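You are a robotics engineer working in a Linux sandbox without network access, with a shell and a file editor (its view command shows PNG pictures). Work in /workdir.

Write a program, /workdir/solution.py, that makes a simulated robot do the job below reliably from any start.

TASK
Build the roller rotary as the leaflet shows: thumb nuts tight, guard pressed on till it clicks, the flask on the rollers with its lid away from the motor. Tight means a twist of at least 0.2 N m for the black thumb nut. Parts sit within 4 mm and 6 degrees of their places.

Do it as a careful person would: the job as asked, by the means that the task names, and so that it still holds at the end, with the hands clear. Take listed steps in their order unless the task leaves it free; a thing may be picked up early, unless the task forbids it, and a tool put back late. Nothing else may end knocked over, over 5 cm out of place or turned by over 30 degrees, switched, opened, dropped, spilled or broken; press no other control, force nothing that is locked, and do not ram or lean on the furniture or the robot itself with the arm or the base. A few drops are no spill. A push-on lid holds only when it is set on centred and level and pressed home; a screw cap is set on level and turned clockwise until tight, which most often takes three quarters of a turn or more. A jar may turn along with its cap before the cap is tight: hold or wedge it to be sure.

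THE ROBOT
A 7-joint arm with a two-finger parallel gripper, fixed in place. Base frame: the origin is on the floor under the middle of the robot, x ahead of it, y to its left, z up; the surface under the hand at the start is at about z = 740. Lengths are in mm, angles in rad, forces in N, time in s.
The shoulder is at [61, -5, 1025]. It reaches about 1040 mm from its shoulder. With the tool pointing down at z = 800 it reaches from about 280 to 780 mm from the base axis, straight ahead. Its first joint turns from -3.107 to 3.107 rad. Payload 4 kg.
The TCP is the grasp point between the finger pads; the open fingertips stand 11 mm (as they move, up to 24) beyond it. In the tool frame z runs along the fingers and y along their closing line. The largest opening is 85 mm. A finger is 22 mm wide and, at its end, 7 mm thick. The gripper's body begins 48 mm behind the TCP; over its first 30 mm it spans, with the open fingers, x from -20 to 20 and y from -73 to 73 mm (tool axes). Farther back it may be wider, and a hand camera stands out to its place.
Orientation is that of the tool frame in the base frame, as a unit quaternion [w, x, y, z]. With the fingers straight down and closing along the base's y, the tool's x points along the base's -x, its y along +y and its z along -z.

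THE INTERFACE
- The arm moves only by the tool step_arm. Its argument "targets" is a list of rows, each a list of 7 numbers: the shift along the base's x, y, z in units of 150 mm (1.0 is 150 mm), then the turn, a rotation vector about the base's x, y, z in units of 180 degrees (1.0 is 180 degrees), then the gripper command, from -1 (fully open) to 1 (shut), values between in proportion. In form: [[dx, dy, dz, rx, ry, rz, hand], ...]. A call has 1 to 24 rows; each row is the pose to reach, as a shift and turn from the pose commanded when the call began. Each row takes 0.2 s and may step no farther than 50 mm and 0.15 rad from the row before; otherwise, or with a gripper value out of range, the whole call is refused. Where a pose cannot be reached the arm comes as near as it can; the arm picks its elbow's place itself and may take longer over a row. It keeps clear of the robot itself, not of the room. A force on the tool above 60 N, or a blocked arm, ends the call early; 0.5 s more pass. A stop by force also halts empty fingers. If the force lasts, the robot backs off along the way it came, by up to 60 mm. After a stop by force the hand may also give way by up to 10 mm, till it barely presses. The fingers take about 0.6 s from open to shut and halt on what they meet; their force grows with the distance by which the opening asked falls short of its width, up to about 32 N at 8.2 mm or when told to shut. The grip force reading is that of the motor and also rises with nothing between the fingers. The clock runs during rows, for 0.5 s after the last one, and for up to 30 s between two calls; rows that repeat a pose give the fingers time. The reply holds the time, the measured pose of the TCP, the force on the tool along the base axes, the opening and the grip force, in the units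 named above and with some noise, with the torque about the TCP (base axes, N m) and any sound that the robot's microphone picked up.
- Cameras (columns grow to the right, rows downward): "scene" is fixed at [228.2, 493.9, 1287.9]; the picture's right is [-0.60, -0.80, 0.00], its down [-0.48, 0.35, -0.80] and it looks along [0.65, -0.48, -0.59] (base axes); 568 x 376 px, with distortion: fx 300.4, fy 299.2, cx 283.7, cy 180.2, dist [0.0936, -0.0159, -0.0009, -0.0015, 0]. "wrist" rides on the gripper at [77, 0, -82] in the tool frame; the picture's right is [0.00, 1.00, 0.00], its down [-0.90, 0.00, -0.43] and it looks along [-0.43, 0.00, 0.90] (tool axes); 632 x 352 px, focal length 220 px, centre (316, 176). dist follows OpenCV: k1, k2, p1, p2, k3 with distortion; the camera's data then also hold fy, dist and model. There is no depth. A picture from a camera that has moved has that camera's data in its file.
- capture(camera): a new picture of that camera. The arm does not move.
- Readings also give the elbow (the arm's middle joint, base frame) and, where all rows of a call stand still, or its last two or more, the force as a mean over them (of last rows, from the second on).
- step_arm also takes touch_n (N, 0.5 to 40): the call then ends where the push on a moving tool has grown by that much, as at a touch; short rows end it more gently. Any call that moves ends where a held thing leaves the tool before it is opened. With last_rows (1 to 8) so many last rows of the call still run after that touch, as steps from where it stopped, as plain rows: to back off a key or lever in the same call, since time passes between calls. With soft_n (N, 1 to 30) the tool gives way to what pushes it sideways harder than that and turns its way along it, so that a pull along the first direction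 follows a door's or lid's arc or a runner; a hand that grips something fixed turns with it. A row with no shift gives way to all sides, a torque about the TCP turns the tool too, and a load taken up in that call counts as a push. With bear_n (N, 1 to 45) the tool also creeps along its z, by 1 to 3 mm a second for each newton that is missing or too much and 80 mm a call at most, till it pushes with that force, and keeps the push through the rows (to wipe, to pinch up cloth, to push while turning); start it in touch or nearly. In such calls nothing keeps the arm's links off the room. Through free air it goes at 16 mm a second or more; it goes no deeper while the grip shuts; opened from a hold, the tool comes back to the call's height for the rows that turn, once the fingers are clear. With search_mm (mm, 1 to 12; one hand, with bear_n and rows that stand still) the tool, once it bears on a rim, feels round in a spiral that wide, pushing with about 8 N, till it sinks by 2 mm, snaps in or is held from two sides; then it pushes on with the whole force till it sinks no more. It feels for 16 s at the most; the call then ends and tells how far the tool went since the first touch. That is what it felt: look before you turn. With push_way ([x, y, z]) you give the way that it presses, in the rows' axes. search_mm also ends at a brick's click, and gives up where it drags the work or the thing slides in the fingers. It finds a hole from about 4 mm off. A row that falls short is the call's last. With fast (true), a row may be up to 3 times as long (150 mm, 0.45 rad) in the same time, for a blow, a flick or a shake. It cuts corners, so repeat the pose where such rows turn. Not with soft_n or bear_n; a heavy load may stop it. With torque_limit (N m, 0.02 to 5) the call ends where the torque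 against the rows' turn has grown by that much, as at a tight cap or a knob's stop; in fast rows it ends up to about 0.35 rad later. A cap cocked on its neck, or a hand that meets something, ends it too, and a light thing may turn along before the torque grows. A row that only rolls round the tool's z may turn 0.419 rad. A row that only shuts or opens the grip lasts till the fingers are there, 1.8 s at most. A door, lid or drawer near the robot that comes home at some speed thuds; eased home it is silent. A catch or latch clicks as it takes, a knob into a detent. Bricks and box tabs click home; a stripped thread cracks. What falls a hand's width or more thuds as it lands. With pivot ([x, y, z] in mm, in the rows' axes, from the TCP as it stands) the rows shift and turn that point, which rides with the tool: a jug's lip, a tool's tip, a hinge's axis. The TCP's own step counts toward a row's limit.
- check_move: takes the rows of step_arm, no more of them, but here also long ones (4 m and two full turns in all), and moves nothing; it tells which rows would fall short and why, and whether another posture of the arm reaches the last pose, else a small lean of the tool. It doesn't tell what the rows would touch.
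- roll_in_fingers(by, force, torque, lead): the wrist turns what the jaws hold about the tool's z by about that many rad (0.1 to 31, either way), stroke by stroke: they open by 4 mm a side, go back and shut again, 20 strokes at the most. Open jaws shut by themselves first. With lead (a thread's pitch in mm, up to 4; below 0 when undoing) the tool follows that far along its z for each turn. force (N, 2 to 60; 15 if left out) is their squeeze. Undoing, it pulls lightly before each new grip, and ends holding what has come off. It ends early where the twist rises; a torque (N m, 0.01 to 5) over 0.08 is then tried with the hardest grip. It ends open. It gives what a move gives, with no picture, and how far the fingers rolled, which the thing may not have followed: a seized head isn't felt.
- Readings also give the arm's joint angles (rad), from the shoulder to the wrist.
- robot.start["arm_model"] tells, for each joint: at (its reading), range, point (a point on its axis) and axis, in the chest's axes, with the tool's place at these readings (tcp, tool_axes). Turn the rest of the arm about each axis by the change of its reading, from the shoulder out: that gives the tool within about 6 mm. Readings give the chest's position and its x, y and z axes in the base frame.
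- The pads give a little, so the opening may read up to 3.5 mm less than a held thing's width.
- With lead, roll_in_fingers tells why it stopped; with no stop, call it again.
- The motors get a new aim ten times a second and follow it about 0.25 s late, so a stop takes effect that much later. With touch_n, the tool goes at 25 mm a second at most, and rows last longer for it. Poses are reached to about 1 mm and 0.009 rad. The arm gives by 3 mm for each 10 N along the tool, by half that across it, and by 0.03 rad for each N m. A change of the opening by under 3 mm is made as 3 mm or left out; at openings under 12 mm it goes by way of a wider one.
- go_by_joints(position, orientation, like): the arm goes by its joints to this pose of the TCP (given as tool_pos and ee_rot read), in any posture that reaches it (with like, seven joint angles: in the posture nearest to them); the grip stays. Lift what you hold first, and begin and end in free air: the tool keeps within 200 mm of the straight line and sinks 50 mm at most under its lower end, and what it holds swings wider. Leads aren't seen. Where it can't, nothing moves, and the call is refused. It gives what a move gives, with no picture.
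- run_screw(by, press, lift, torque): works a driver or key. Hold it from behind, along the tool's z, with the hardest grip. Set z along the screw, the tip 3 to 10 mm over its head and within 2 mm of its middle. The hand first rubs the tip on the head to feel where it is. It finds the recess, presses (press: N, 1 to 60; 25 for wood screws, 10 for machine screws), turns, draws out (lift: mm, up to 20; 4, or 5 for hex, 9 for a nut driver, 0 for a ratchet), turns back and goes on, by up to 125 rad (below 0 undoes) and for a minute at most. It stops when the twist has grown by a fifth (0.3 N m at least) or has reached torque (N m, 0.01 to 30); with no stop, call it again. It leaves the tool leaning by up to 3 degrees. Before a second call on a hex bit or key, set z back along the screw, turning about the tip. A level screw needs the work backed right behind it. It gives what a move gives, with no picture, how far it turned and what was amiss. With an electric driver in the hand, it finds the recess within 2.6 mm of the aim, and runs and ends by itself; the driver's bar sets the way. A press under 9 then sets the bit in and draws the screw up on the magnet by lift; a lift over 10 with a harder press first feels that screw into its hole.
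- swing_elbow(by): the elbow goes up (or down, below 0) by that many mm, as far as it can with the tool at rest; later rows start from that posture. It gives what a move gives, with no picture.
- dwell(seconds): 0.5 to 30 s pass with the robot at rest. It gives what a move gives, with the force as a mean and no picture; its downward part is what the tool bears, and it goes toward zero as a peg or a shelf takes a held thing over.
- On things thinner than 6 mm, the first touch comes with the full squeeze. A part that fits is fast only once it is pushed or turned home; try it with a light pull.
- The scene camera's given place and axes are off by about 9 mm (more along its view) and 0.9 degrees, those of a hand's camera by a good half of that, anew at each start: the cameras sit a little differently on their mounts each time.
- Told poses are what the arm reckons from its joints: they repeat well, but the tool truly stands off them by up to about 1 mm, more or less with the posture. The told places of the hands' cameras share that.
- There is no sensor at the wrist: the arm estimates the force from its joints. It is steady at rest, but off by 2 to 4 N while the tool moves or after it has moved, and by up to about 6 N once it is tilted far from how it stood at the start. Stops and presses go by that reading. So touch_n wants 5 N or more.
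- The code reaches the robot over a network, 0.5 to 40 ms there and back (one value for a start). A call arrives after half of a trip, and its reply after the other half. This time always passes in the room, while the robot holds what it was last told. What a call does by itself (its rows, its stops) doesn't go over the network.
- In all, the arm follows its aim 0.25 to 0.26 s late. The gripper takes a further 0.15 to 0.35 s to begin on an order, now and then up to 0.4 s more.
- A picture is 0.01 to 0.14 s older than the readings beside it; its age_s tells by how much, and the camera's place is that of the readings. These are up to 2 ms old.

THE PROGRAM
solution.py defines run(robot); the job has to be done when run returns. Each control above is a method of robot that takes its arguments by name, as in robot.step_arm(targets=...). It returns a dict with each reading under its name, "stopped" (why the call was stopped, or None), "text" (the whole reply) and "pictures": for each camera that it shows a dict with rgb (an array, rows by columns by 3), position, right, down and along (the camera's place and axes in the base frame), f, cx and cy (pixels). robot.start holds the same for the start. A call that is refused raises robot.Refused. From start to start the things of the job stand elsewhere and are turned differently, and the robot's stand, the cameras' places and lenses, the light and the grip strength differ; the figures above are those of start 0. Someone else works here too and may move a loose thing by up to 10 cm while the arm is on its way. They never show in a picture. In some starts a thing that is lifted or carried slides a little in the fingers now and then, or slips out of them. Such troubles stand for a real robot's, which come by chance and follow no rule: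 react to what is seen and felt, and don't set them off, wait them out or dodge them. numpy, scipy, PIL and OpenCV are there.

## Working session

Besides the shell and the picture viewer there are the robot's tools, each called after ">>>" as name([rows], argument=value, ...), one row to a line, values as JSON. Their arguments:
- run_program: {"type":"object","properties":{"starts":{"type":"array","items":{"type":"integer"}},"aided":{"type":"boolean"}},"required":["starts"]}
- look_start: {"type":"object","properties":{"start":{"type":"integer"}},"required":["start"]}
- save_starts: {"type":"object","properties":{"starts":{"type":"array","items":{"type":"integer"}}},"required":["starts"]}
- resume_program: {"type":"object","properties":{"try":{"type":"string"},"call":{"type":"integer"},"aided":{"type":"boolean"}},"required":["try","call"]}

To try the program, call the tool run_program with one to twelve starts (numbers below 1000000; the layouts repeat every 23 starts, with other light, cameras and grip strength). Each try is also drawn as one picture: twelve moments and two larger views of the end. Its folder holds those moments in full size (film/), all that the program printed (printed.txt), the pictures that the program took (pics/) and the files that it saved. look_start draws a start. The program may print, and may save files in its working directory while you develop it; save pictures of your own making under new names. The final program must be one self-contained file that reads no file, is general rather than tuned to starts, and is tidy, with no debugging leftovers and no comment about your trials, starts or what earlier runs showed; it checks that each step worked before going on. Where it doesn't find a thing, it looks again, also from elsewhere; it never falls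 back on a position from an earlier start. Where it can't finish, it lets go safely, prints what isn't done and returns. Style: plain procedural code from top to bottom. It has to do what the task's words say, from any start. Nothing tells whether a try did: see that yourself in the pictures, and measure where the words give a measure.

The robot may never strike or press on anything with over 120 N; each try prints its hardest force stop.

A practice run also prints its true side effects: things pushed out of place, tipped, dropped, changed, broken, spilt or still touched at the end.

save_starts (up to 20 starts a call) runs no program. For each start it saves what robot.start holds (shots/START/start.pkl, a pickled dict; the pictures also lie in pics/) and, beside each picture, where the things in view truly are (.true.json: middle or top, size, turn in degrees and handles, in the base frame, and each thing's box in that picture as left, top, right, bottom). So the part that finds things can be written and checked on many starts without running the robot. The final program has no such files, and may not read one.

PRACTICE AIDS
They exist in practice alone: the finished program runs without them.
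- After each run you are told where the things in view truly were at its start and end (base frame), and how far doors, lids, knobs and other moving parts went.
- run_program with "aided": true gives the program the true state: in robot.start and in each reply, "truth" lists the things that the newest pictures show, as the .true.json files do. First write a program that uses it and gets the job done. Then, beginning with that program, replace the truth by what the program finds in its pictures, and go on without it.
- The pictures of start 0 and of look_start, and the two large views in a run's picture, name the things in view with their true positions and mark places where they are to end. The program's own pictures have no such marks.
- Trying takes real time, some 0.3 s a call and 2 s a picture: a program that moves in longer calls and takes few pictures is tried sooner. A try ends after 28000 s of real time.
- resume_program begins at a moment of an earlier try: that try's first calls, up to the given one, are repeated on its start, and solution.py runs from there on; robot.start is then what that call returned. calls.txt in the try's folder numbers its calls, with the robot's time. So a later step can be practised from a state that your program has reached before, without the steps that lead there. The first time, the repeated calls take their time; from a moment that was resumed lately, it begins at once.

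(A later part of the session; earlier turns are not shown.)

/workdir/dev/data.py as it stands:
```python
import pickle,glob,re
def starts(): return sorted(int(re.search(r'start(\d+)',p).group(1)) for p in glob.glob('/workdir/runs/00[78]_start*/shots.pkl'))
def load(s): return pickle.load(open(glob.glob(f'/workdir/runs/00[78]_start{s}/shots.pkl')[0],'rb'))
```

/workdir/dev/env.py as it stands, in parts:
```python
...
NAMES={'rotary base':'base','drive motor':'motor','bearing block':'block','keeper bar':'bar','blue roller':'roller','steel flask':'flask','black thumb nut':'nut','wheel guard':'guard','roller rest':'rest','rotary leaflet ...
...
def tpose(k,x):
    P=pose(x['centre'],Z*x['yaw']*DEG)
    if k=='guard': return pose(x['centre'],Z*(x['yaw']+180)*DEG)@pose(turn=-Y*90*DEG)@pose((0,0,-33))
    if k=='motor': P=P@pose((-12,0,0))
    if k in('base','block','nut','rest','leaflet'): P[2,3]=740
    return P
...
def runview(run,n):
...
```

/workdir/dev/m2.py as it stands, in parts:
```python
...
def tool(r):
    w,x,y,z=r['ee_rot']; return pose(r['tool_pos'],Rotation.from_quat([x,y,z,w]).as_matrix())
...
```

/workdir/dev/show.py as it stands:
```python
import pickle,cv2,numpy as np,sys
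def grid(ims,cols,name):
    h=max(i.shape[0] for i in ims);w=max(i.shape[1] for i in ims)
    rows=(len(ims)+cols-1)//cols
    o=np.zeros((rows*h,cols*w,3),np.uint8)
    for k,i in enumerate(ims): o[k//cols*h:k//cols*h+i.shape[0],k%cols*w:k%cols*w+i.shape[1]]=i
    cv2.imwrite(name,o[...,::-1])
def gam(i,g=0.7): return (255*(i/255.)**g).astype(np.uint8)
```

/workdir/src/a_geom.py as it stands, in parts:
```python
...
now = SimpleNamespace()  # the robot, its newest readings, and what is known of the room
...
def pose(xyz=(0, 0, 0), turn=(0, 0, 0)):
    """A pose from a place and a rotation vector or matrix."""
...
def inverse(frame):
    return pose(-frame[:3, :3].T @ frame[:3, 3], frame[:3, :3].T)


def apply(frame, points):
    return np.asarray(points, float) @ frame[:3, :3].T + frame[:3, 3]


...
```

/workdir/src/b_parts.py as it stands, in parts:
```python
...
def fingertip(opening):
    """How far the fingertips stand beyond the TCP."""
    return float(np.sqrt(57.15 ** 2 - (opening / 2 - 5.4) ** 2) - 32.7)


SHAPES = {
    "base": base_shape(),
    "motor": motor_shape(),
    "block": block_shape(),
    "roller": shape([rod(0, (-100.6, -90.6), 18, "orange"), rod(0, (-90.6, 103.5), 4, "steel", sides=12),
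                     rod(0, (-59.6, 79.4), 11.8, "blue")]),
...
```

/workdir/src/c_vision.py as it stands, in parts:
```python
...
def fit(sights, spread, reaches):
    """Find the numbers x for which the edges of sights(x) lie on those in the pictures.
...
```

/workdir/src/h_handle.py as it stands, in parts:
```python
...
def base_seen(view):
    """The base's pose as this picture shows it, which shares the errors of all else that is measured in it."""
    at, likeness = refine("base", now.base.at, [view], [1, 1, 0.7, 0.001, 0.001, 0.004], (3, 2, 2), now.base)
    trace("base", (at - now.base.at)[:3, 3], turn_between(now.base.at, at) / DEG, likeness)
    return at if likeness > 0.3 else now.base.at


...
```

```bash
cd /workdir && grep -v "send\|view\|travel" runs/013_start116/log.txt | cut -c1-200 | sed -n 14,200p | head -120; tail -3 runs/013_start116/calls.txt | cut -c1-200
```

```text
[38|106] admit roller [592. 450. 765.] 0.78
[38|143] admit flask [773. 435. 767.] 0.86
[38|143] admit rest [597. 446. 739.] 0.79
[70|159] survey [  1.76  -1.71 -11.33] [('base', [619.0, 105.0, 740.0]), ('leaflet', [883.0, -420.0, 743.0]), ('leaflet', [857.0, 78.0, 743.0]), ('nut', [472.0, 159.0, 740.0]), ('nut', [464.0, 225.0, 
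[70|159] route motor [363.46  -3.   760.66] direct [array([166.28,   0.07,   0.27]), array([-77.15,   0.  ,  -0.  ])] 61.50 61.50
[75|162] follow motor [-0.01  0.02  0.25] [-0.01  0.11  0.03] 0.95
[79|165] follow motor [-0.42  0.16  0.17] [-0.02  0.05  0.36] 0.88
[87|174] hold (0, 0, 0) [ 0.    0.34 -0.01] [-0.12  0.32  0.11] 0.90
[87|174] held 0.90 [ 0.02  0.35 -0.01] [-0.12  0.32  0.11]
[87|174] base [ 0.34 -0.07 -0.18] [-0.01  0.   -0.  ] 0.74
[89|176] insert motor 0 short 0.08 [0.14 0.51]
[92|179] base [-0.69 -0.45 -0.86] [-0.02  0.    0.02] 0.80
[92|179] seated motor [ 0.02 -0.05  0.5 ] [-0.38 -0.19 -0.09] 0.74 ('TRUE', [0.9, -0.3, -0.0])
[92|179] route block [ 624.42 -229.19  740.4 ] direct [array([-122.86,    0.  ,   -0.07]), array([-167.15,    0.  ,   -0.  ])] 40 32
[98|183] follow block [-0.    0.42 -0.27] [-0.    0.01 -0.24] 0.93
[101|185] follow block [ 0.05 -0.18 -0.01] [ 0.   -0.   -0.01] 0.91
[107|192] hold (0, 0, 0) [0.2  0.39 0.14] [-0.01 -0.13 -0.16] 0.96
[107|192] held 0.96 [0.09 0.4  0.14] [-0.01 -0.13 -0.16]
[107|192] base [-0.23 -0.02 -0.1 ] [-0.   -0.    0.07] 0.67
[112|197] insert block 0 short 0.08 [ 0.09 -0.06]
[115|200] base [-0.11 -0.51 -0.17] [0.   0.01 0.07] 0.66
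[115|200] seated block [-0.02  0.25 -0.83] [ 0.18 -0.14 -0.22] 0.97 ('TRUE', [0.3, 0.6, -0.0])
[115|200] route block [ 368.83 -190.31  740.16] direct [array([98.85, -0.09,  0.21]), array([-167.15,    0.  ,   -0.  ])] 40 40
[121|204] follow block [-0.36  0.41 -0.43] [-0.01 -0.01 -0.04] 0.89
[125|206] follow block [-0.34  0.36 -0.01] [ 0.07 -0.01 -0.05] 0.92
[131|217] hold (0, 0, 0) [-0.16  0.44 -0.22] [ 0.02  0.01 -0.02] 0.97
[131|217] held 0.97 [-0.15  0.43 -0.22] [ 0.02  0.01 -0.02]
[131|217] base [-0.91  0.39  0.03] [ 0.01  0.01 -0.27] 0.65
[136|223] insert block 0 short 0.04 [0.62 0.18]
[139|226] base [-0.2  -0.06 -0.44] [ 0.01  0.01 -0.04] 0.58
[139|226] seated block [-1.11  0.43 -1.59] [-0.4   0.33 -0.01] 0.93 ('TRUE', [0.1, -0.3, -0.0])
[139|226] route roller [592.   450.15 764.72] direct [array([-92.67,   0.25,  -0.01]), array([-77.15,   0.  ,  -0.  ])] 30.60 43.60
[145|229] follow roller [-0.3   0.81  1.29] [-0.31  0.12  0.12] 0.77
[149|232] follow roller [ 0.37 -0.84  1.04] [-1.   -0.1   0.03] 0.76
[156|239] hold (0, 0, 0) [-0.14  0.08  2.77] [0.01 1.42 0.13] 0.85
[156|239] held 0.85 [-0.08  0.08  2.66] [0.01 1.42 0.13]
[156|239] base [ 0.21  0.46 -0.16] [ 0.    0.01 -0.05] 0.77
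[158|242] insert roller 0 short -0.18 [-0.01 -0.01]
[162|244] base [-0.41  0.23 -0.74] [-0.01  0.02 -0.04] 0.78
[162|244] seated roller [-1.7   0.48  1.4 ] [-0.24  0.02  0.1 ] 0.80 ('TRUE', [-1.0, 0.8, -0.0])
[162|244] route roller [529.91 453.   765.05] direct [array([-92.53,   0.1 ,  -0.  ]), array([-77.15,   0.  ,  -0.  ])] 35.60 30.60
[166|247] follow roller [0.84 0.29 0.84] [-0.65  0.28  0.02] 0.79
[169|249] follow roller [-0.1  -0.2   1.76] [-0.43 -0.05 -0.01] 0.83
[176|255] hold (0, 0, 0) [-0.44  0.11  3.2 ] [0.01 1.31 0.07] 0.84
[176|255] held 0.84 [-0.41  0.12  3.09] [0.01 1.31 0.07]
[176|255] base [0.51 0.46 0.39] [ 0.01  0.01 -0.02] 0.68
[178|257] insert roller 0 short -0.75 [ 0.27 -0.16]
[181|259] base [ 0.02  0.32 -0.54] [-0.01  0.01  0.04] 0.68
[181|259] seated roller [-0.99  0.76  1.45] [0.07 0.13 0.02] 0.85 ('TRUE', [-0.6, 0.8, -0.0])
[181|259] route bar [454.44  17.68 745.08] direct [array([145.53,  -0.02,  -0.03]), array([-167.15,    0.  ,   -0.  ])] 40 27
[187|263] follow bar [-0.31 -0.46  0.08] [0.01 0.01 0.1 ] 0.94
[190|265] follow bar [-0.36  0.23 -0.06] [-0.02 -0.04 -0.08] 0.98
[194|267] TROUBLE the bar did not come up (stopped in row 5: the held thing left the tool; the commanded pose is now the measured one)
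[208|275] stock [('leaflet', [883.0, -420.0, 743.0]), ('leaflet', [857.0, 78.0, 743.0]), ('nut', [472.0, 159.0, 740.0]), ('nut', [464.0, 225.0, 740.0]), ('nut', [385.0, 95.0, 740.0]), ('nut', [449.0, 
[208|275] route bar [451.96  17.52 745.53] direct [array([145.15,   0.04,  -0.13]), array([-167.15,    0.  ,   -0.  ])] 40 27
[215|279] follow bar [-0.05 -0.36 -0.01] [-0.   -0.    0.11] 0.94
[218|281] follow bar [ 0.12  0.   -0.14] [-0.01 -0.02 -0.02] 0.98
[224|287] hold (0, 0, 0) [-0.13  0.55 -0.7 ] [-0.02  0.29  0.07] 0.99
[224|287] held 0.99 [-0.09  0.55 -0.7 ] [-0.02  0.29  0.07]
[224|287] base [-0.77 -0.1   0.11] [-0.01  0.02 -0.18] 0.53
[226|290] insert bar 0 short -0.24 [0.45 0.07]
[229|292] base [-0.45 -0.09 -0.69] [-0.01  0.02 -0.03] 0.51
[229|292] seated bar [ 0.49 -0.48  1.09] [ 0.13 -0.37  0.16] 0.93 ('TRUE', [0.1, -0.4, -0.0])
[229|292] route bar [ 510.62 -127.5   745.16] direct [array([-155.49,   -0.09,   -0.01]), array([-167.15,    0.  ,   -0.  ])] 40 40
[233|295] follow bar [ 0.21 -0.4   0.4 ] [-0.01  0.02 -0.02] 0.94
[236|297] follow bar [0. 0. 0.] [0. 0. 0.] 0.00
[236|297] TROUBLE the bar is not where it was
[251|306] admit bar [513. -56. 745.] 0.87
[251|306] stock [('leaflet', [883.0, -420.0, 743.0]), ('leaflet', [857.0, 78.0, 743.0]), ('nut', [472.0, 159.0, 740.0]), ('nut', [464.0, 225.0, 740.0]), ('nut', [385.0, 95.0, 740.0]), ('nut', [449.0, 
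[251|306] route bar [513.41 -55.98 745.04] direct [array([-144.87,   -0.  ,    0.01]), array([-167.15,    0.  ,   -0.  ])] 40 40
[258|310] follow bar [-0.39  0.52  0.26] [-0.    0.   -0.11] 0.94
[261|312] follow bar [ 0.76 -0.34  0.23] [ 0.02 -0.03  0.  ] 0.99
[266|317] hold (0, 0, 0) [ 0.43  0.59 -0.27] [-0.    0.39  0.16] 1.00
[266|317] held 1.00 [ 0.47  0.59 -0.28] [-0.    0.39  0.16]
[266|317] base [-1.58 -0.26  0.25] [0.01 0.01 0.13] 0.62
[269|320] insert bar 0 short 0.78 [1.1  0.37]
[272|324] base [-1.27 -0.24 -0.42] [0.01 0.02 0.09] 0.67
[272|324] seated bar [ 0.47 -0.08  0.97] [ 0.07 -0.68  0.38] 0.92 ('TRUE', [0.1, -0.3, -0.0])
[272|324] route nut [471.92 158.55 740.4 ] direct [array([-164.86,   -0.  ,   -0.  ]), array([-167.15,    0.  ,   -0.  ])] 46 46
[275|326] follow nut [-0.09  0.28 -0.08] [-0.   -0.01  0.02] 0.80
[278|328] follow nut [ 0.16 -0.28 -0.16] [ 0.01  0.   -0.01] 0.86
[284|333] hold (0, 0, 0) [-0.41  0.27  0.57] [-0.02 -0.06  0.  ] 0.82
[284|333] held 0.82 [-0.42  0.27  0.57] [-0.02 -0.06  0.  ]
[284|333] base [ 0.19 -0.38  0.64] [-0.01 -0.01  0.03] 0.76
[286|335] insert nut 0 short 0.56 [-0.43  0.28]
[349|432] roll -2.00 16.06 6 F[-1, 0, 1] w38.8 j[0.8, 0.8, 0.9, 1.5, -0.7, 1.1, -3.0]  
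[421|545] roll -5.10 15.71 6 F[0, 1, 1] w38.4 j[0.7, 0.8, 0.9, 1.5, -0.7, 1.1, -3.0]  
[472|633] roll -7.20 7.68 5 F[0, 0, 1] w38.4 j[0.4, 0.7, 0.2, 1.5, -0.2, 1.0, -0.9] the twist at the wrist rose to the torque asked for 
[476|635] base [-0.39  0.11 -0.49] [-0.    0.    0.03] 0.82
[476|635] seated nut [-0.09 -0.12 -0.55] [-0.22 -0.24  0.01] 0.84 ('TRUE', [0.6, 0.4, -0.2])
[476|635] route nut [464.09 225.18 740.26] direct [array([-150.62,    0.01,   -0.01]), array([-167.15,    0.  ,   -0.  ])] 46 46
[478|637] follow nut [ 0.14  0.35 -0.1 ] [ 0.   -0.01  0.05] 0.77
[482|638] follow nut [ 0.19 -0.05 -0.07] [ 0.01 -0.01  0.05] 0.78
[487|643] hold (0, 0, 0) [-0.93  0.12  0.75] [-0.01  1.57  0.  ] 0.71
[487|643] hold (0, 0, 0) [-0.93  0.12  0.75] [-0.01  1.57  0.  ] 0.71
[487|643] hold2 (0, 0, -8) [ 0.21  0.24 -0.99] [0.01 2.93 0.  ] 0.71
[487|643] hold2 (0, 0, 8) [-0.71  0.19  0.05] [ 0.   -3.05  0.  ] 0.83
[487|643] hold2 (0, 0, -18) [-0.28  0.2   2.32] [-0.   -0.22 -0.  ] 0.48
[487|643] hold2 (0, 0, 18) [ 0.29  0.31 -1.7 ] [-0.   -6.79  0.  ] 0.56
[487|643] hold2 (0, 6, 0) [-1.64  0.19 -4.03] [-0.01  0.56  0.  ] 0.71
[487|643] hold2 (0, 6, -8) [1.39 0.04 2.03] [-0.01  2.98 -0.  ] 0.56
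[487|643] hold2 (0, 6, 8) [-2.    0.11 -4.21] [-0.   -3.74  0.  ] 0.73
[487|643] hold2 (0, 6, -18) [0.2  0.14 0.17] [0.   0.07 0.  ] 0.33
[487|643] hold2 (0, 6, 18) [-2.27  0.25 -0.97] [-0.  -1.7  0. ] 0.47
[487|643] hold2 (-6, 0, 0) [4.11 0.06 1.75] [-0.01  2.65  0.  ] 0.76
[487|643] hold2 (-6, 0, -8) [-2.02 -0.05 -1.67] [ 0.  -0.8  0. ] 0.48
[487|643] hold2 (-6, 0, 8) [-0.97 -0.11 -0.69] [ 0.    0.49 -0.  ] 0.35
[487|643] hold2 (-6, 0, -18) [ 0.32 -0.15  1.38] [-0.   -0.76 -0.  ] 0.32
[487|643] hold2 (-6, 0, 18) [ 1.99 -0.3   0.45] [ 0.01  2.58 -0.  ] 0.43
[487|643] hold2 (-6, 6, 0) [ 3.16  0.01 -2.85] [-0.01  2.39  0.  ] 0.68
[487|643] hold2 (-6, 6, -8) [ 1.8   0.11 -0.75] [0.  3.4 0. ] 0.50
[487|643] hold2 (-6, 6, 8) [ 3.11  0.05 -3.03] [-0.   -3.76  0.  ] 0.66
[487|643] hold2 (-6, 6, -18) [-0.24  0.17 -0.42] [0.   0.16 0.  ] 0.56
[487|643] hold2 (-6, 6, 18) [-0.13  0.09 -0.52] [ 0.   -2.99 -0.  ] 0.41
[487|643] hold2 (6, 0, 0) [-0.58  0.01  2.58] [ 0.    0.67 -0.  ] 0.67
[487|643] hold2 (6, 0, -8) [-0.76  0.05  2.01] [-0.   -0.72 -0.  ] 0.43
[487|643] hold2 (6, 0, 8) [1.34 0.15 0.56] [ 0.   -2.51  0.  ] 0.50
[487|643] hold2 (6, 0, -18) [-0.23  0.27 -3.61] [ 0.   -1.73  0.  ] 0.52
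[487|643] hold2 (6, 0, 18) [-0.96  0.04  0.79] [ 0.    1.57 -0.  ] 0.27
[487|643] hold2 (6, 6, 0) [-2.14  0.04 -1.14] [0.   0.32 0.  ] 0.65
294 1240.6 s step_arm
295 1242.1 s step_arm
296 1242.1 s capture
```

```bash
cd /workdir && grep EXP runs/014_start117/log.txt | cut -c1-220; grep -h "roll " runs/013_start1{16,18,22}/log.txt | cut -c1-220
```

```text
[249|176] EXP (0, 0) z 3.4 F[-2.7, -2.2, 11.7] |2.9 up 0.1 Fz -7 |2.7 up 0.0 Fz -6 |2.4 up 0.1 Fz -7 |2.2 up 0.0 Fz -8
[256|196] EXP free 6.93 F[1, -1, 0] w25.2 j[-0.5, 1.0, -1.1, 1.4, 0.9, 1.3, 1.7]  
[269|227] EXP (1, 0) z 4.6 F[-4.4, -2.2, 13.2] |4.1 up 0.0 Fz -5 |3.6 up 0.0 Fz -7 |3.3 up 0.0 Fz -7 |3.3 up 0.1 Fz -7
[276|243] EXP free 6.63 F[2, -1, -1] w25.2 j[-0.5, 1.2, -1.4, 1.3, 1.2, 1.5, 1.5]  
[289|283] EXP (-1, 0) z 5.4 F[0.0, -2.4, 14.0] |5.1 up 0.0 Fz -6 |4.6 up 0.1 Fz -4 |4.2 up 0.1 Fz -6 |3.9 up 0.0 Fz -6
[296|301] EXP free 6.63 F[1, -2, 0] w25.2 j[-0.5, 1.0, -1.1, 1.4, 0.9, 1.3, 1.7]  
[310|350] EXP (0, 1) z 6.4 F[-4.0, -2.8, 18.1] |4.0 up 0.0 Fz -5 |3.4 up 0.0 Fz -4 |3.1 up 0.1 Fz -4 |2.8 up 0.0 Fz -6
[316|372] EXP free 6.83 F[2, 0, 0] w25.2 j[-0.5, 1.0, -1.0, 1.4, 0.9, 1.3, 1.7]  
[329|418] EXP (0, -1) z 4.3 F[-1.0, -1.1, 10.6] |3.4 up 0.0 Fz -4 |2.7 up 0.1 Fz -5 |2.5 up 0.0 Fz -7 |2.4 up 0.0 Fz -8
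[337|442] EXP free 6.53 F[1, 0, -1] w25.2 j[-0.5, 1.0, -1.1, 1.3, 0.9, 1.3, 1.7]  
[351|485] EXP (2, 0) z 2.4 F[-4.1, -3.6, 12.3] |2.1 up 0.1 Fz -3 |1.7 up 0.0 Fz -4 |1.5 up 0.0 Fz -3 |1.2 up 0.0 Fz -6
[357|508] EXP free 6.73 F[2, -1, 0] w25.2 j[-0.5, 1.0, -1.0, 1.3, 0.9, 1.3, 1.7]  
[371|543] EXP (-2, 0) z 3.0 F[-1.3, -2.0, 10.2] |2.0 up 0.0 Fz -6 |1.7 up 0.0 Fz -6 |1.2 up 0.0 Fz -6 |1.0 up 0.0 Fz -6
[377|557] EXP free 6.03 F[1, 0, 0] w25.2 j[-0.5, 1.0, -1.1, 1.4, 0.9, 1.3, 1.7]  
[391|599] EXP (0, 2) z 2.5 F[-1.9, 0.8, 11.5] |1.9 up 0.0 Fz -4 |1.5 up 0.0 Fz -7 |1.0 up 0.0 Fz -4 |1.1 up 0.1 Fz -5
[397|617] EXP free 6.43 F[0, 0, 1] w25.2 j[-0.5, 1.2, -1.4, 1.3, 1.2, 1.5, 1.5]  
[412|657] EXP (3, 0) z 2.8 F[-0.8, -0.9, 11.0] |2.5 up 2.5 Fz 1 |2.6 up 2.2 Fz 1 |2.6 up 0.0 Fz -2 |2.1 up 0.0 Fz 3
[419|677] EXP free 5.83 F[2, -2, 1] w25.2 j[-0.5, 1.0, -1.1, 1.3, 0.9, 1.3, 1.7]  
[432|712] EXP (0, -3) z 3.6 F[-3.0, -1.6, 12.9] |2.9 up 3.3 Fz 1 |3.0 up 3.0 Fz 0 |2.5 up 0.0 Fz -2 |2.5 up 0.0 Fz -5
[439|727] EXP free 5.93 F[1, 0, -1] w25.2 j[-0.5, 1.0, -1.1, 1.4, 0.9, 1.3, 1.7]  
[349|432] roll -2.00 16.06 6 F[-1, 0, 1] w38.8 j[0.8, 0.8, 0.9, 1.5, -0.7, 1.1, -3.0]  
[421|545] roll -5.10 15.71 6 F[0, 1, 1] w38.4 j[0.7, 0.8, 0.9, 1.5, -0.7, 1.1, -3.0]  
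[472|633] roll -7.20 7.68 5 F[0, 0, 1] w38.4 j[0.4, 0.7, 0.2, 1.5, -0.2, 1.0, -0.9] the twist at the wrist rose to the torque asked for 
[552|773] roll -0.70 15.53 6 F[-1, 0, 0] w38.4 j[0.5, 1.0, 0.6, 1.0, -0.5, 1.4, -2.7]  
[625|919] roll -1.90 15.71 6 F[-1, 1, 0] w38.4 j[0.5, 1.0, 0.6, 1.0, -0.5, 1.4, -2.7]  
[674|1027] roll -2.20 6.51 5 F[-2, 0, 2] w38.4 j[0.3, 1.0, -0.0, 0.9, -0.0, 1.3, -0.3] the twist at the wrist rose to the torque asked for 
[753|1186] roll -2.70 16.06 6 F[-1, 1, 2] w38.4 j[0.4, 0.9, 0.9, 1.5, -0.7, 1.1, -3.0]  
[813|1315] roll -5.10 12.39 5 F[-2, 0, 0] w38.4 j[0.4, 0.9, 0.8, 1.5, -0.7, 1.1, -2.8]  
[874|1433] roll -7.40 12.57 5 F[-3, 2, 2] w38.4 j[0.4, 0.9, 0.8, 1.5, -0.7, 1.1, -2.8]  
[935|1539] roll -6.60 5.13 6 F[-1, 1, 1] w38.4 j[0.0, 0.7, 0.1, 1.4, -0.1, 1.0, -0.3]  
[947|1560] roll -6.60 0.02 2 F[-3, 2, 1] w38.4 j[0.0, 0.7, 0.1, 1.4, -0.1, 1.0, -0.3] the twist at the wrist rose to the torque asked for 
[1029|1675] roll -1.90 15.53 6 F[-2, 0, 2] w38.4 j[0.2, 1.0, 0.6, 0.9, -0.5, 1.4, -2.8]  
[1088|1766] roll -3.30 12.57 5 F[-1, 2, 1] w38.4 j[0.2, 1.0, 0.6, 0.9, -0.5, 1.4, -2.8]  
[1151|1866] roll -3.50 9.65 6 F[-2, 2, 0] w38.4 j[0.0, 1.0, 0.1, 0.8, -0.1, 1.4, -0.5] the twist at the wrist rose to the torque asked for 
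[311|431] roll -3.90 16.06 6 F[0, 0, 2] w38.4 j[0.6, 0.8, 0.8, 1.5, -0.7, 1.1, -2.9]  
[383|562] roll -6.80 15.71 6 F[1, 0, 0] w38.4 j[0.7, 0.8, 0.8, 1.5, -0.7, 1.1, -2.9]  
[455|691] roll -8.30 9.43 7 F[1, 0, 3] w38.4 j[0.2, 0.7, 0.1, 1.5, -0.1, 0.9, -0.4] the twist at the wrist rose to the torque asked for 
[533|804] roll -1.70 15.88 6 F[1, 0, 1] w38.8 j[0.4, 1.0, 0.7, 1.1, -0.6, 1.2, -2.9]  
[604|914] roll -4.10 15.53 6 F[2, 0, 1] w38.8 j[0.4, 0.9, 0.7, 1.1, -0.6, 1.2, -2.7]  
[654|1005] roll -5.20 6.49 5 F[0, 1, 2] w39.2 j[0.2, 0.9, 0.1, 1.1, -0.1, 1.1, -0.5] the twist at the wrist rose to the torque asked for 
[735|1145] roll -3.60 16.06 6 F[0, 1, 0] w38.8 j[0.4, 0.8, 0.9, 1.5, -0.7, 1.1, -2.8]  
[794|1256] roll -4.90 12.57 5 F[-1, 1, 2] w38.8 j[0.4, 0.8, 0.9, 1.5, -0.7, 1.1, -2.9]  
[857|1379] roll -6.00 9.44 6 F[-2, 2, 1] w38.4 j[-0.1, 0.7, 0.1, 1.5, -0.1, 0.9, -0.4] the twist at the wrist rose to the torque asked for 
[937|1515] roll -3.10 15.88 6 F[-1, 2, 2] w38.4 j[0.2, 1.0, 0.7, 1.2, -0.6, 1.2, -2.8]  
[1009|1640] roll -5.20 15.71 6 F[0, 1, 3] w38.4 j[0.2, 1.0, 0.7, 1.2, -0.6, 1.2, -2.9]  
[1058|1722] roll -6.00 6.49 5 F[0, 0, 2] w38.4 j[-0.1, 0.9, 0.1, 1.2, -0.1, 1.1, -0.3] the twist at the wrist rose to the torque asked for 
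[303|401] roll -3.10 15.88 6 F[1, -1, 0] w38.9 j[0.6, 0.9, 0.7, 1.2, -0.6, 1.2, -2.9]  
[375|502] roll -6.20 15.53 6 F[-1, 0, 1] w38.9 j[0.6, 0.9, 0.7, 1.3, -0.6, 1.2, -2.8]  
[444|616] roll -7.10 10.61 6 F[0, 1, 0] w39.3 j[0.4, 0.8, 0.2, 1.2, -0.2, 1.1, -1.1] the twist at the wrist rose to the torque asked for 
[525|749] roll -5.10 15.71 6 F[0, -1, 0] w38.0 j[0.5, 1.0, 0.6, 0.9, -0.5, 1.2, -2.8]  
[597|868] roll -9.40 15.71 6 F[1, 0, -1] w38.0 j[0.5, 1.0, 0.6, 0.9, -0.5, 1.2, -2.9]  
[646|962] roll -11.40 6.49 5 F[-2, -2, 0] w38.0 j[0.3, 1.0, 0.0, 0.9, 0.0, 1.2, -0.4] the twist at the wrist rose to the torque asked for 
[727|1113] roll -3.40 15.88 6 F[-1, 0, -2] w38.0 j[0.4, 0.9, 0.8, 1.4, -0.7, 1.2, -2.8]  
[801|1262] roll -6.50 15.71 6 F[0, -2, 0] w38.0 j[0.4, 0.9, 0.8, 1.4, -0.7, 1.2, -2.8]  
[849|1362] roll -8.00 6.28 5 F[0, -2, 0] w38.0 j[0.0, 0.8, 0.1, 1.3, -0.1, 1.0, -0.3] the twist at the wrist rose to the torque asked for 
[953|1506] roll -5.20 15.71 6 F[1, -2, -2] w38.0 j[0.3, 1.0, 0.7, 1.1, -0.6, 1.1, -2.8]  
[1013|1609] roll -8.30 12.57 5 F[0, 0, -2] w38.0 j[0.3, 1.0, 0.7, 1.1, -0.6, 1.1, -2.8]  
[1086|1748] roll -10.20 10.61 7 F[0, -2, 0] w37.6 j[0.1, 0.9, 0.3, 1.1, -0.3, 1.1, -1.1]  
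[1121|1817] roll -10.40 1.96 5 F[0, -1, -2] w39.3 j[0.1, 0.9, 0.1, 1.1, -0.1, 1.0, -0.4] the twist at the wrist rose to the torque asked for 
```

```bash
cd /workdir && grep -h "TROUBLE" runs/013_start*/log.txt | cut -c1-130 | sed 's/; the commanded.*//' | awk '{$1="";print}' | sort | uniq -c; grep -H "HEARD" runs/013_start*/log.txt | cut -c10-100; grep -H -B2 -A1 "HEARD.*snap" runs/013_start*/log.txt | grep "press" | cut -c10-100
```

```text
      5  TROUBLE no grasp gets the nut to its place
      1  TROUBLE the arm was stopped on its way (stopped in row 11: the held thing left the tool
      3  TROUBLE the arm was stopped on its way (stopped in row 5: the held thing left the tool
      1  TROUBLE the arm was stopped on its way (stopped in row 7: the held thing left the tool
      1  TROUBLE the bar did not come up (stopped in row 5: the held thing left the tool
      1  TROUBLE the bar did not come up (stopped in row 6: the held thing left the tool
      1  TROUBLE the bar is not where it was
      1  TROUBLE the block did not come up (stopped in row 6: the held thing left the tool
      4  TROUBLE the block does not go into its seat
      1  TROUBLE the flask is not where it was
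      6  TROUBLE the guard does not go into its seat
      2  TROUBLE the guard is not where it was
      1  TROUBLE the guard was not laid down (stopped in row 4: the force on the tool changed by as much as was asked; the comm
      1  TROUBLE the motor did not come up (stopped in row 6: the held thing left the tool
      1  TROUBLE the nut is not where it was
      1  TROUBLE the roller did not come up (stopped in row 6: the held thing left the tool
     10  TROUBLE the roller does not go into its seat
start116/log.txt:[1216|1920] HEARD snap
start117/log.txt:[1002|1626] HEARD snap
start118/log.txt:[1137|1781] HEARD snap
start119/log.txt:[284|335] HEARD thud
start122/log.txt:[1197|1899] HEARD snap
start125/log.txt:[384|424] HEARD thud
start129/log.txt:[987|1553] HEARD snap
start132/log.txt:[1082|1634] HEARD thud
start132/log.txt:[1271|1761] HEARD snap
start135/log.txt:[1199|1827] HEARD snap
start136/log.txt:[1131|1673] HEARD snap
start116/log.txt-[1216|1918] press 0.31 F[-4, 0, 18] w0.0 j[0.4, 0.8, 0.1, 1.3, -0.1, 1.0, 
start117/log.txt-[1002|1624] press -0.39 F[-4, -2, 27] w0.0 j[0.1, 0.9, 0.0, 1.2, -0.0, 1.1
start122/log.txt-[1197|1897] press 2.01 F[-11, -6, 34] w0.0 j[0.3, 1.0, -0.1, 1.0, 0.1, 1.2
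start129/log.txt-[987|1551] press 1.58 F[-3, -2, 22] w0.0 j[0.3, 1.0, -0.1, 1.0, 0.1, 1.1, 
start132/log.txt-[1271|1759] press 0.61 F[-2, 2, 12] w0.0 j[0.0, 0.9, -0.2, 1.2, 0.2, 1.1, 
start135/log.txt-[1199|1825] press 0.41 F[-3, 3, 20] w0.0 j[0.1, 0.8, -0.0, 1.3, 0.0, 1.1, 
start136/log.txt-[1131|1671] press 0.21 F[-6, 2, 23] w0.0 j[0.3, 0.9, 0.3, 1.1, -0.3, 1.2, 
```

```bash
cd /workdir && for f in runs/013_start*/log.txt; do echo $f; awk '/ route /{r=$0; n=0} / send /{n++; s[n]=$0} /left the tool/ && /TROUBLE/{print substr(r,1,70); print "   ", substr(s[n-1],1,30); print "   ", substr(s[n],1,62), substr($0,index($0,"row"),7)}' $f; done
```

```text
runs/013_start116/log.txt
[181|259] route bar [454.44  17.68 745.08] direct [array([145.53,  -0.
    [192|266] send 3 {} [-0.32 -0.
    [194|267] send 6 {} [  0.28  -0.12 -18.48] [ 2.2  -0.12 -1.3 ] row 5: 
runs/013_start117/log.txt
runs/013_start118/log.txt
runs/013_start119/log.txt
[65|152] route motor [ 539.66 -245.23  761.24] direct [array([-110.25,
    [79|161] send 3 {} [-0.71 -0.1
    [81|163] send 6 {} [-0.51 -0.64 -4.15] [-5.94 -1.26 -6.99] F[1 row 6: 
[272|325] route bar [ 694.9  -223.69  744.22] direct [array([88.79, -0
    [284|333] send 6 {} [-0.09  0.
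    [287|335] send 13 {} [  3.28 -50.69   0.24] [  -0.     -0.   - row 11:
[941|1392] route nut [476.79 300.93 740.25] direct [array([-150.33,   
    [950|1398] send 6 {} [-0.32  0
    [952|1399] send 11 {} [-162.41  174.66    0.16] [  1.98   4.04 row 5: 
runs/013_start121/log.txt
[191|273] route block [ 399.6  -179.4   739.91] direct [array([162.81,
    [202|281] send 3 {} [ 0.34 -0.
    [204|283] send 6 {} [ 0.54 -0.7   0.49] [ 5.17 -0.81  4.1 ] F[ row 6: 
runs/013_start122/log.txt
runs/013_start125/log.txt
[346|400] route roller [ 373.36 -244.87  754.17] direct [array([136.84
    [357|406] send 3 {} [-0.61  0.
    [359|407] send 6 {} [-0.81  1.35 -7.81] [-0.01 -4.04  4.38] F[ row 6: 
[371|415] route roller [ 373.98 -244.54  754.41] direct [array([138.55
    [384|423] send 6 {} [ 0.78 -0.
    [386|424] send 15 {} [-276.39 -208.56   30.71] [-26.3  -13.19  row 5: 
runs/013_start129/log.txt
runs/013_start130/log.txt
runs/013_start132/log.txt
[1066|1624] route guard [ 550.17 -148.05  739.94] direct [array([-179.
    [1082|1632] send 6 {} [-0.55  
    [1084|1634] send 9 {} [-33.67 -72.13  25.03] [ -8.1    3.78 -1 row 7: 
[1274|1764] route flask [776.61 401.68 769.79] direct [array([168.79, 
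    [1286|1770] send 6 {} [-1.81 -
    [1287|1771] send 17 {} [ 86.03 174.38  23.41] [ 215.66 -125.3  row 5: 
runs/013_start135/log.txt
[182|270] route bar [773.74  -4.13 744.85] direct [array([105.06,  -0.
    [194|277] send 3 {} [ 0.07 -0.
    [196|279] send 6 {} [-0.03 -0.22 -4.67] [ 6.76 -2.78 -9.43] F[ row 6: 
runs/013_start136/log.txt
```

```bash
cd /workdir && grep -n -A12 "row 11" runs/013_start119/log.txt | grep -v view | cut -c1-170 | head -14; grep survey runs/013_start119/log.txt | cut -c1-90; echo; grep -n -A14 "row 7: the held" runs/013_start132/log.txt | grep -v view | cut -c1-170 | head -14;  grep survey runs/013_start132/log.txt | cut -c1-90; grep -n "stock" runs/013_start119/log.txt | head -2 | cut -c1-60
```

```text
291:[287|335] send 13 {} [  3.28 -50.69   0.24] [  -0.     -0.   -243.14] F[-1, 0, 1] w0.0 j[0.1, 0.9, 0.2, 1.1, -0.1, 1.2, -0.4] stopped in row 11: the held thing left t
292:[287|335] TROUBLE the arm was stopped on its way (stopped in row 11: the held thing left the tool; the commanded pose is now the measured one)
293-[288|336] send 4 {} [-0.1  0.1  0.1] [0. 0. 0.] F[0, -1, 0] w0.0 j[0.1, 0.8, 0.2, 0.9, -0.1, 1.4, -0.4]  
294-[290|337] send 3 {} [0.2 0.1 0. ] [-0.49 -1.94  0.  ] F[1, -1, 2] w85.1 j[0.1, 0.8, 0.2, 0.9, -0.1, 1.4, -0.4]  
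295-[290|337] travel 0 0 0
296-[293|338] send 12 {} [-0.3 -0.   0.1] [-0.  0.  0.] F[1, -1, 1] w85.1 j[0.2, 0.7, 0.4, 1.1, -0.3, 1.4, -1.4]  
298-[293|339] travel 0 0 0
299-[299|341] send 24 {} [ 0.4 -0.3  0.1] [-0.18 -2.82 -1.64] F[0, -1, 2] w85.1 j[-0.1, 0.7, -0.3, 1.1, 0.2, 1.4, 1.3]  
300-[300|342] send 2 {} [ 0.4 -0.2  0.1] [ 0.   -2.83  1.41] F[2, 0, 1] w85.1 j[-0.1, 0.7, -0.3, 1.1, 0.2, 1.4, 1.4]  
302-[300|343] admit bar [681. -45. 745.] 0.75
303-[300|343] stock [('leaflet', [921.0, 138.0, 744.0]), ('leaflet', [932.0, -369.0, 743.0]), ('nut', [577.0, 242.0, 740.0]), ('nut', [477.0, 301.0, 740.0]), ('nut', [733
304-[300|343] route bar [681.16 -45.32 745.31] direct [array([151.58,   0.01,   0.02]), array([165.8,   0. ,  -0. ])] 40 40
[65|152] survey [ 0.69 -2.51 -2.71] [('base', [707.0, 164.0, 740.0]), ('leaflet', [921.0, 

422:[1084|1634] send 9 {} [-33.67 -72.13  25.03] [ -8.1    3.78 -17.64] F[-1, 0, 0] w0.0 j[-0.1, 0.7, -0.1, 1.2, 0.1, 1.3, -0.0] stopped in row 7: the held thing left the
423:[1084|1634] TROUBLE the arm was stopped on its way (stopped in row 7: the held thing left the tool; the commanded pose is now the measured one)
424-[1085|1635] send 4 {} [-0.67  0.24  0.2 ] [2.   0.04 2.  ] F[0, 0, -1] w0.0 j[-0.1, 0.6, -0.1, 1.1, 0.1, 1.5, 0.0]  
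425-[1086|1636] send 3 {} [-0.77  0.34  0.3 ] [2.   0.04 2.  ] F[0, 0, -1] w84.7 j[-0.1, 0.6, -0.1, 1.1, 0.1, 1.5, 0.0]  
426-[1086|1636] travel 0 0 0
427-[1090|1637] send 14 {} [0.3  0.48 0.2 ] [-1.41 -1.41  1.41] F[-3, -1, 0] w84.7 j[0.1, 0.6, 0.3, 1.1, -0.2, 1.4, -1.4]  
429-[1090|1638] travel 0 0 0
430-[1095|1639] send 24 {} [0.2  0.18 0.  ] [-1.14  4.32  4.  ] F[-1, 1, 2] w84.7 j[-0.2, 0.7, -0.4, 1.1, 0.3, 1.4, 1.3]  
431-[1096|1640] send 2 {} [ 0.5  -0.02 -0.1 ] [0.   2.83 2.83] F[-1, 0, 1] w84.7 j[-0.2, 0.7, -0.5, 1.1, 0.3, 1.4, 1.4]  
433-[1096|1641] admit guard [663. -16. 752.] 0.62
434-[1096|1641] stock [('leaflet', [883.0, -419.0, 742.0]), ('leaflet', [865.0, 58.0, 742.0]), ('flask', [777.0, 402.0, 770.0]), ('rest', [650.0, 448.0, 739.0]), ('guard'
435-[1096|1645] route guard [662.83 -16.43 751.69] stage [array([-115.56,   40.68,  -19.46]), array([-90., -45.,   0.])] 24 24
436-[1102|1647] send 3 {} [0.4  0.08 0.  ] [-1.41  4.24  2.83] F[-1, 0, 1] w24.0 j[-0.2, 0.7, -0.5, 1.1, 0.3, 1.4, 1.4]  
437-[1102|1647] travel 0 0 0
[71|152] survey [-4.45  2.79  7.82] [('base', [648.0, 140.0, 740.0]), ('leaflet', [883.0, 
86:[105|179] stock [('leaflet', [921.0, 138.0, 744.0]), ('le
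120:[135|209] stock [('leaflet', [921.0, 138.0, 744.0]), ('l
```

```bash
cd /workdir/dev && cat > h1.py <<'EOF'
from env import *
import re,os
def trace(*a): pass
def cases(pat='013_start*'):
    for d in sorted(glob.glob('/workdir/runs/'+pat)):
        L=open(d+'/log.txt').read().split('\n')
        for i,l in enumerate(L):
            m=re.search(r'view (\d+)',l)
            if m and ' hold (' in L[i+1]: yield os.path.basename(d),int(m.group(1))
def truerel(kind,rel):
    b=[x for x in now.truth if NAMES.get(x['name'])=='base']; c=[x for x in now.truth if NAMES.get(x['name'])==kind]
    if not b or not c: return None
    B=tpose('base',b[0]); return min((apply(inverse(B),x['centre']) for x in c),key=lambda p:np.linalg.norm(p-rel))
if __name__=='__main__':
  res={}
  for run,n in cases():
    if getattr(now,'run',None)!=run:
        for k in range(1,12): runview(run,k)
    v=runview(run,n)
    if now.held.kind!='nut': continue
    body=SHAPES['nut']; mid=np.array([0,0,10.15]); B=base_seen(v); tool=v.told@inverse(now.mount)
    to_camera, pinch = inverse(now.mount @ now.lens), pose(Z * (fingertip(v.opening) - 8))
    out=[]
    for name,sp in (('none',None),('free',[3,.7,3,.006,.06,.006]),('nopitch',[3,.7,3,.004,.004,.004]),('tightz',[3,.7,.5,.004,.004,.004]),('tight',[1,.4,.3,.004,.004,.004])):
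        h=lambda x: pinch@pose(x[:3],x[3:])@inverse(pinch)@now.hold
        x,met=fit(lambda x:[(v,body,to_camera@h(x),())],sp,(6,4,3,2,2)) if sp else (np.zeros(6),0)
        rel=apply(inverse(B)@tool@h(x),mid); t=truerel('nut',rel)
        if t is None: continue
        e=(inverse(tool)@B)[:3,:3]@(rel-t); res.setdefault(name,[]).append(e); out.append(f'{e.round(1)} {met:.2f}')
    print(run[-3:],n,*out[::2]) if max(abs(r[-1][:2]).max() for r in res.values())>1.8 else 0
  for k,e in res.items(): e=np.array(e); print(k,len(e),e.mean(0),e.std(0),abs(e).max(0))
EOF
python h1.py; cd ..; grep -h " base \[" runs/013_start1{16,17,18,19,22,32,35,36}/log.txt | awk '{print $NF}' | sort -n | awk '{a[NR]=$1} END{print a[1],a[2],a[3],a[5],a[10],a[int(NR/10)],a[int(NR/2)],NR}'
```

```text
base [ 0.19 -0.38  0.64] [-0.01 -0.01  0.03] 0.7626703623992056
base [-0.37 -0.11  0.08] [-0.    0.01 -0.01] 0.6470726406325494
base [-0.27 -0.1  -0.12] [-0.    0.    0.02] 0.8846077960044959
base [-0.22 -0.11  0.49] [0.01 0.   0.03] 0.6386988536984313
base [-0.58 -0.32 -0.7 ] [ 0.03 -0.   -0.  ] 0.7337002729690235
base [-0.41 -0.23 -0.44] [0.01 0.   0.04] 0.5080366169122548
base [-0.27 -0.69 -0.24] [ 0.   -0.01 -0.09] 0.8642073321708738
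base [-0.05 -0.75  0.67] [ 0.02 -0.   -0.02] 0.5663708454253626
base [-0.   -0.42  0.35] [ 0.   -0.01 -0.05] 0.7941459166819667
base [-0.51  0.07  0.08] [-0.    0.   -0.26] 0.6231077237060324
base [-0.33 -0.07 -0.22] [-0.  -0.  -0.1] 0.8907748976536782
base [-0.32 -0.25  1.01] [ 0.02 -0.   -0.05] 0.6863434957259003
base [0.1  0.03 0.09] [-0.    0.   -0.06] 0.7143117196307449
base [-0.12 -0.16 -0.48] [-0.    0.    0.02] 0.5291544130700611
base [ 0.19 -0.16 -0.18] [ 0.   -0.01 -0.01] 0.6544626830432908
base [ 0.03  0.36 -0.42] [0.01 0.   0.04] 0.7981970661693559
base [-0.03 -0.16 -0.18] [ 0.   -0.02 -0.05] 0.7214342999874206
base [-0.11 -0.56  0.09] [-0.    0.    0.01] 0.5948790459004387
base [ 0.32 -0.79 -0.32] [-0.   -0.01 -0.05] 0.9113854750042104
122 52 [-1.2 -1.8  2.8] 0.00 [-2.  -1.3  1.8] 0.79 [-2.5 -1.6  2.6] 0.74
base [ 0.01 -0.72  0.58] [ 0.01 -0.    0.04] 0.5703679181635379
base [ 0.09 -0.32 -0.1 ] [-0.    0.    0.02] 0.7835455046482246
base [-0.11 -0.   -0.1 ] [ 0.    0.   -0.02] 0.4926235306022127
base [-0.17  0.12 -0.2 ] [ 0.    0.01 -0.01] 0.5043530318905075
129 51 [-1.9 -0.4  2. ] 0.00 [-1.6 -0.5  1.6] 0.80 [-1.8 -0.4  2. ] 0.75
base [-0.22  0.04  0.13] [ 0.    0.   -0.06] 0.5445513263753964
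129 55
base [ 0.04 -0.03 -0.2 ] [-0.01 -0.   -0.04] 0.8821388367720938
129 58
base [ 0.68 -0.41  0.19] [0.01 0.   0.23] 0.4852734829412473
129 62
base [ 0.06 -0.18 -0.36] [-0.01 -0.01  0.01] 0.7881696275211904
base [ 0.08 -0.12  0.02] [ 0.    0.   -0.06] 0.5812976076489403
base [-0.26 -0.06 -0.94] [0.   0.01 0.02] 0.5264671962601797
base [ 0.97  0.41 -0.07] [ 0.   -0.    0.09] 0.06918407922525623
130 55 [-1.4 16.6  1. ] 0.00 [-2.4 16.4  2.4] 0.72 [-1.6 16.5  1.1] 0.74
base [-0.06  0.03 -0.16] [0.   0.   0.09] 0.09725450969036714
130 59 [-1.8 25.8  0.5] 0.00 [-2.4 25.7  1.3] 0.79 [-1.9 25.7  0.5] 0.71
base [-0.54 -0.05  0.18] [0.   0.   0.05] 0.5606803524049987
base [-0.26 -0.1   0.44] [0.01 0.01 0.01] 0.7299326251462737
base [-0.6  -0.11  0.08] [-0.    0.    0.04] 0.4782610344922977
base [-0.2  -0.53 -0.3 ] [0.   0.   0.02] 0.7053552900550804
base [0.26 0.02 0.07] [-0.    0.    0.09] 0.25702991550899595
base [ 0.05  0.43 -0.16] [-0.03  0.   -0.05] 0.5236094568393848
base [0.19 0.35 0.14] [-0.01 -0.   -0.06] 0.6901245644120306
base [-0.06 -0.99  0.6 ] [-0.01 -0.    0.06] 0.4641613502594677
base [ 0.73 -0.27 -0.52] [-0.01 -0.   -0.01] 0.6766199310440966
base [-0.47 -0.32 -0.36] [ 0.01 -0.03  0.07] 0.8444440431424679
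base [-0.69 -0.44 -0.72] [ 0.01 -0.    0.02] 0.5511468361398174
base [0.83 1.4  0.2 ] [ 0.   -0.01 -0.02] 0.6737743543833493
136 52 [-0.8  1.4  0.1] 0.00 [-1.7  2.   1. ] 0.76 [-1.   1.8  0.2] 0.78
base [-0.32 -0.51 -0.48] [ 0.   -0.01 -0.03] 0.8404573625854638
136 55 [-1.4 -0.8  0.4] 0.00 [-1.9 -0.3  0.8] 0.78 [-1.6 -0.4  0.4] 0.80
base [-0.14 -0.11  0.18] [0.   0.   0.13] 0.4995825577781447
none 42 [-0.47  0.6   0.7 ] [0.66 4.76 0.61] [ 1.86 25.78  2.76]
free 42 [-1.03  0.72  1.27] [0.63 4.69 0.64] [ 2.45 25.65  2.3 ]
nopitch 42 [-1.03  0.73  1.26] [0.61 4.7  0.64] [ 2.4  25.67  2.4 ]
tightz 42 [-0.7   0.73  0.75] [0.67 4.7  0.58] [ 2.56 25.69  2.59]
tight 42 [-0.66  0.68  0.7 ] [0.68 4.73 0.59] [ 2.55 25.72  2.63]
0.45 0.46 0.46 0.47 0.51 0.55 0.72 212
```

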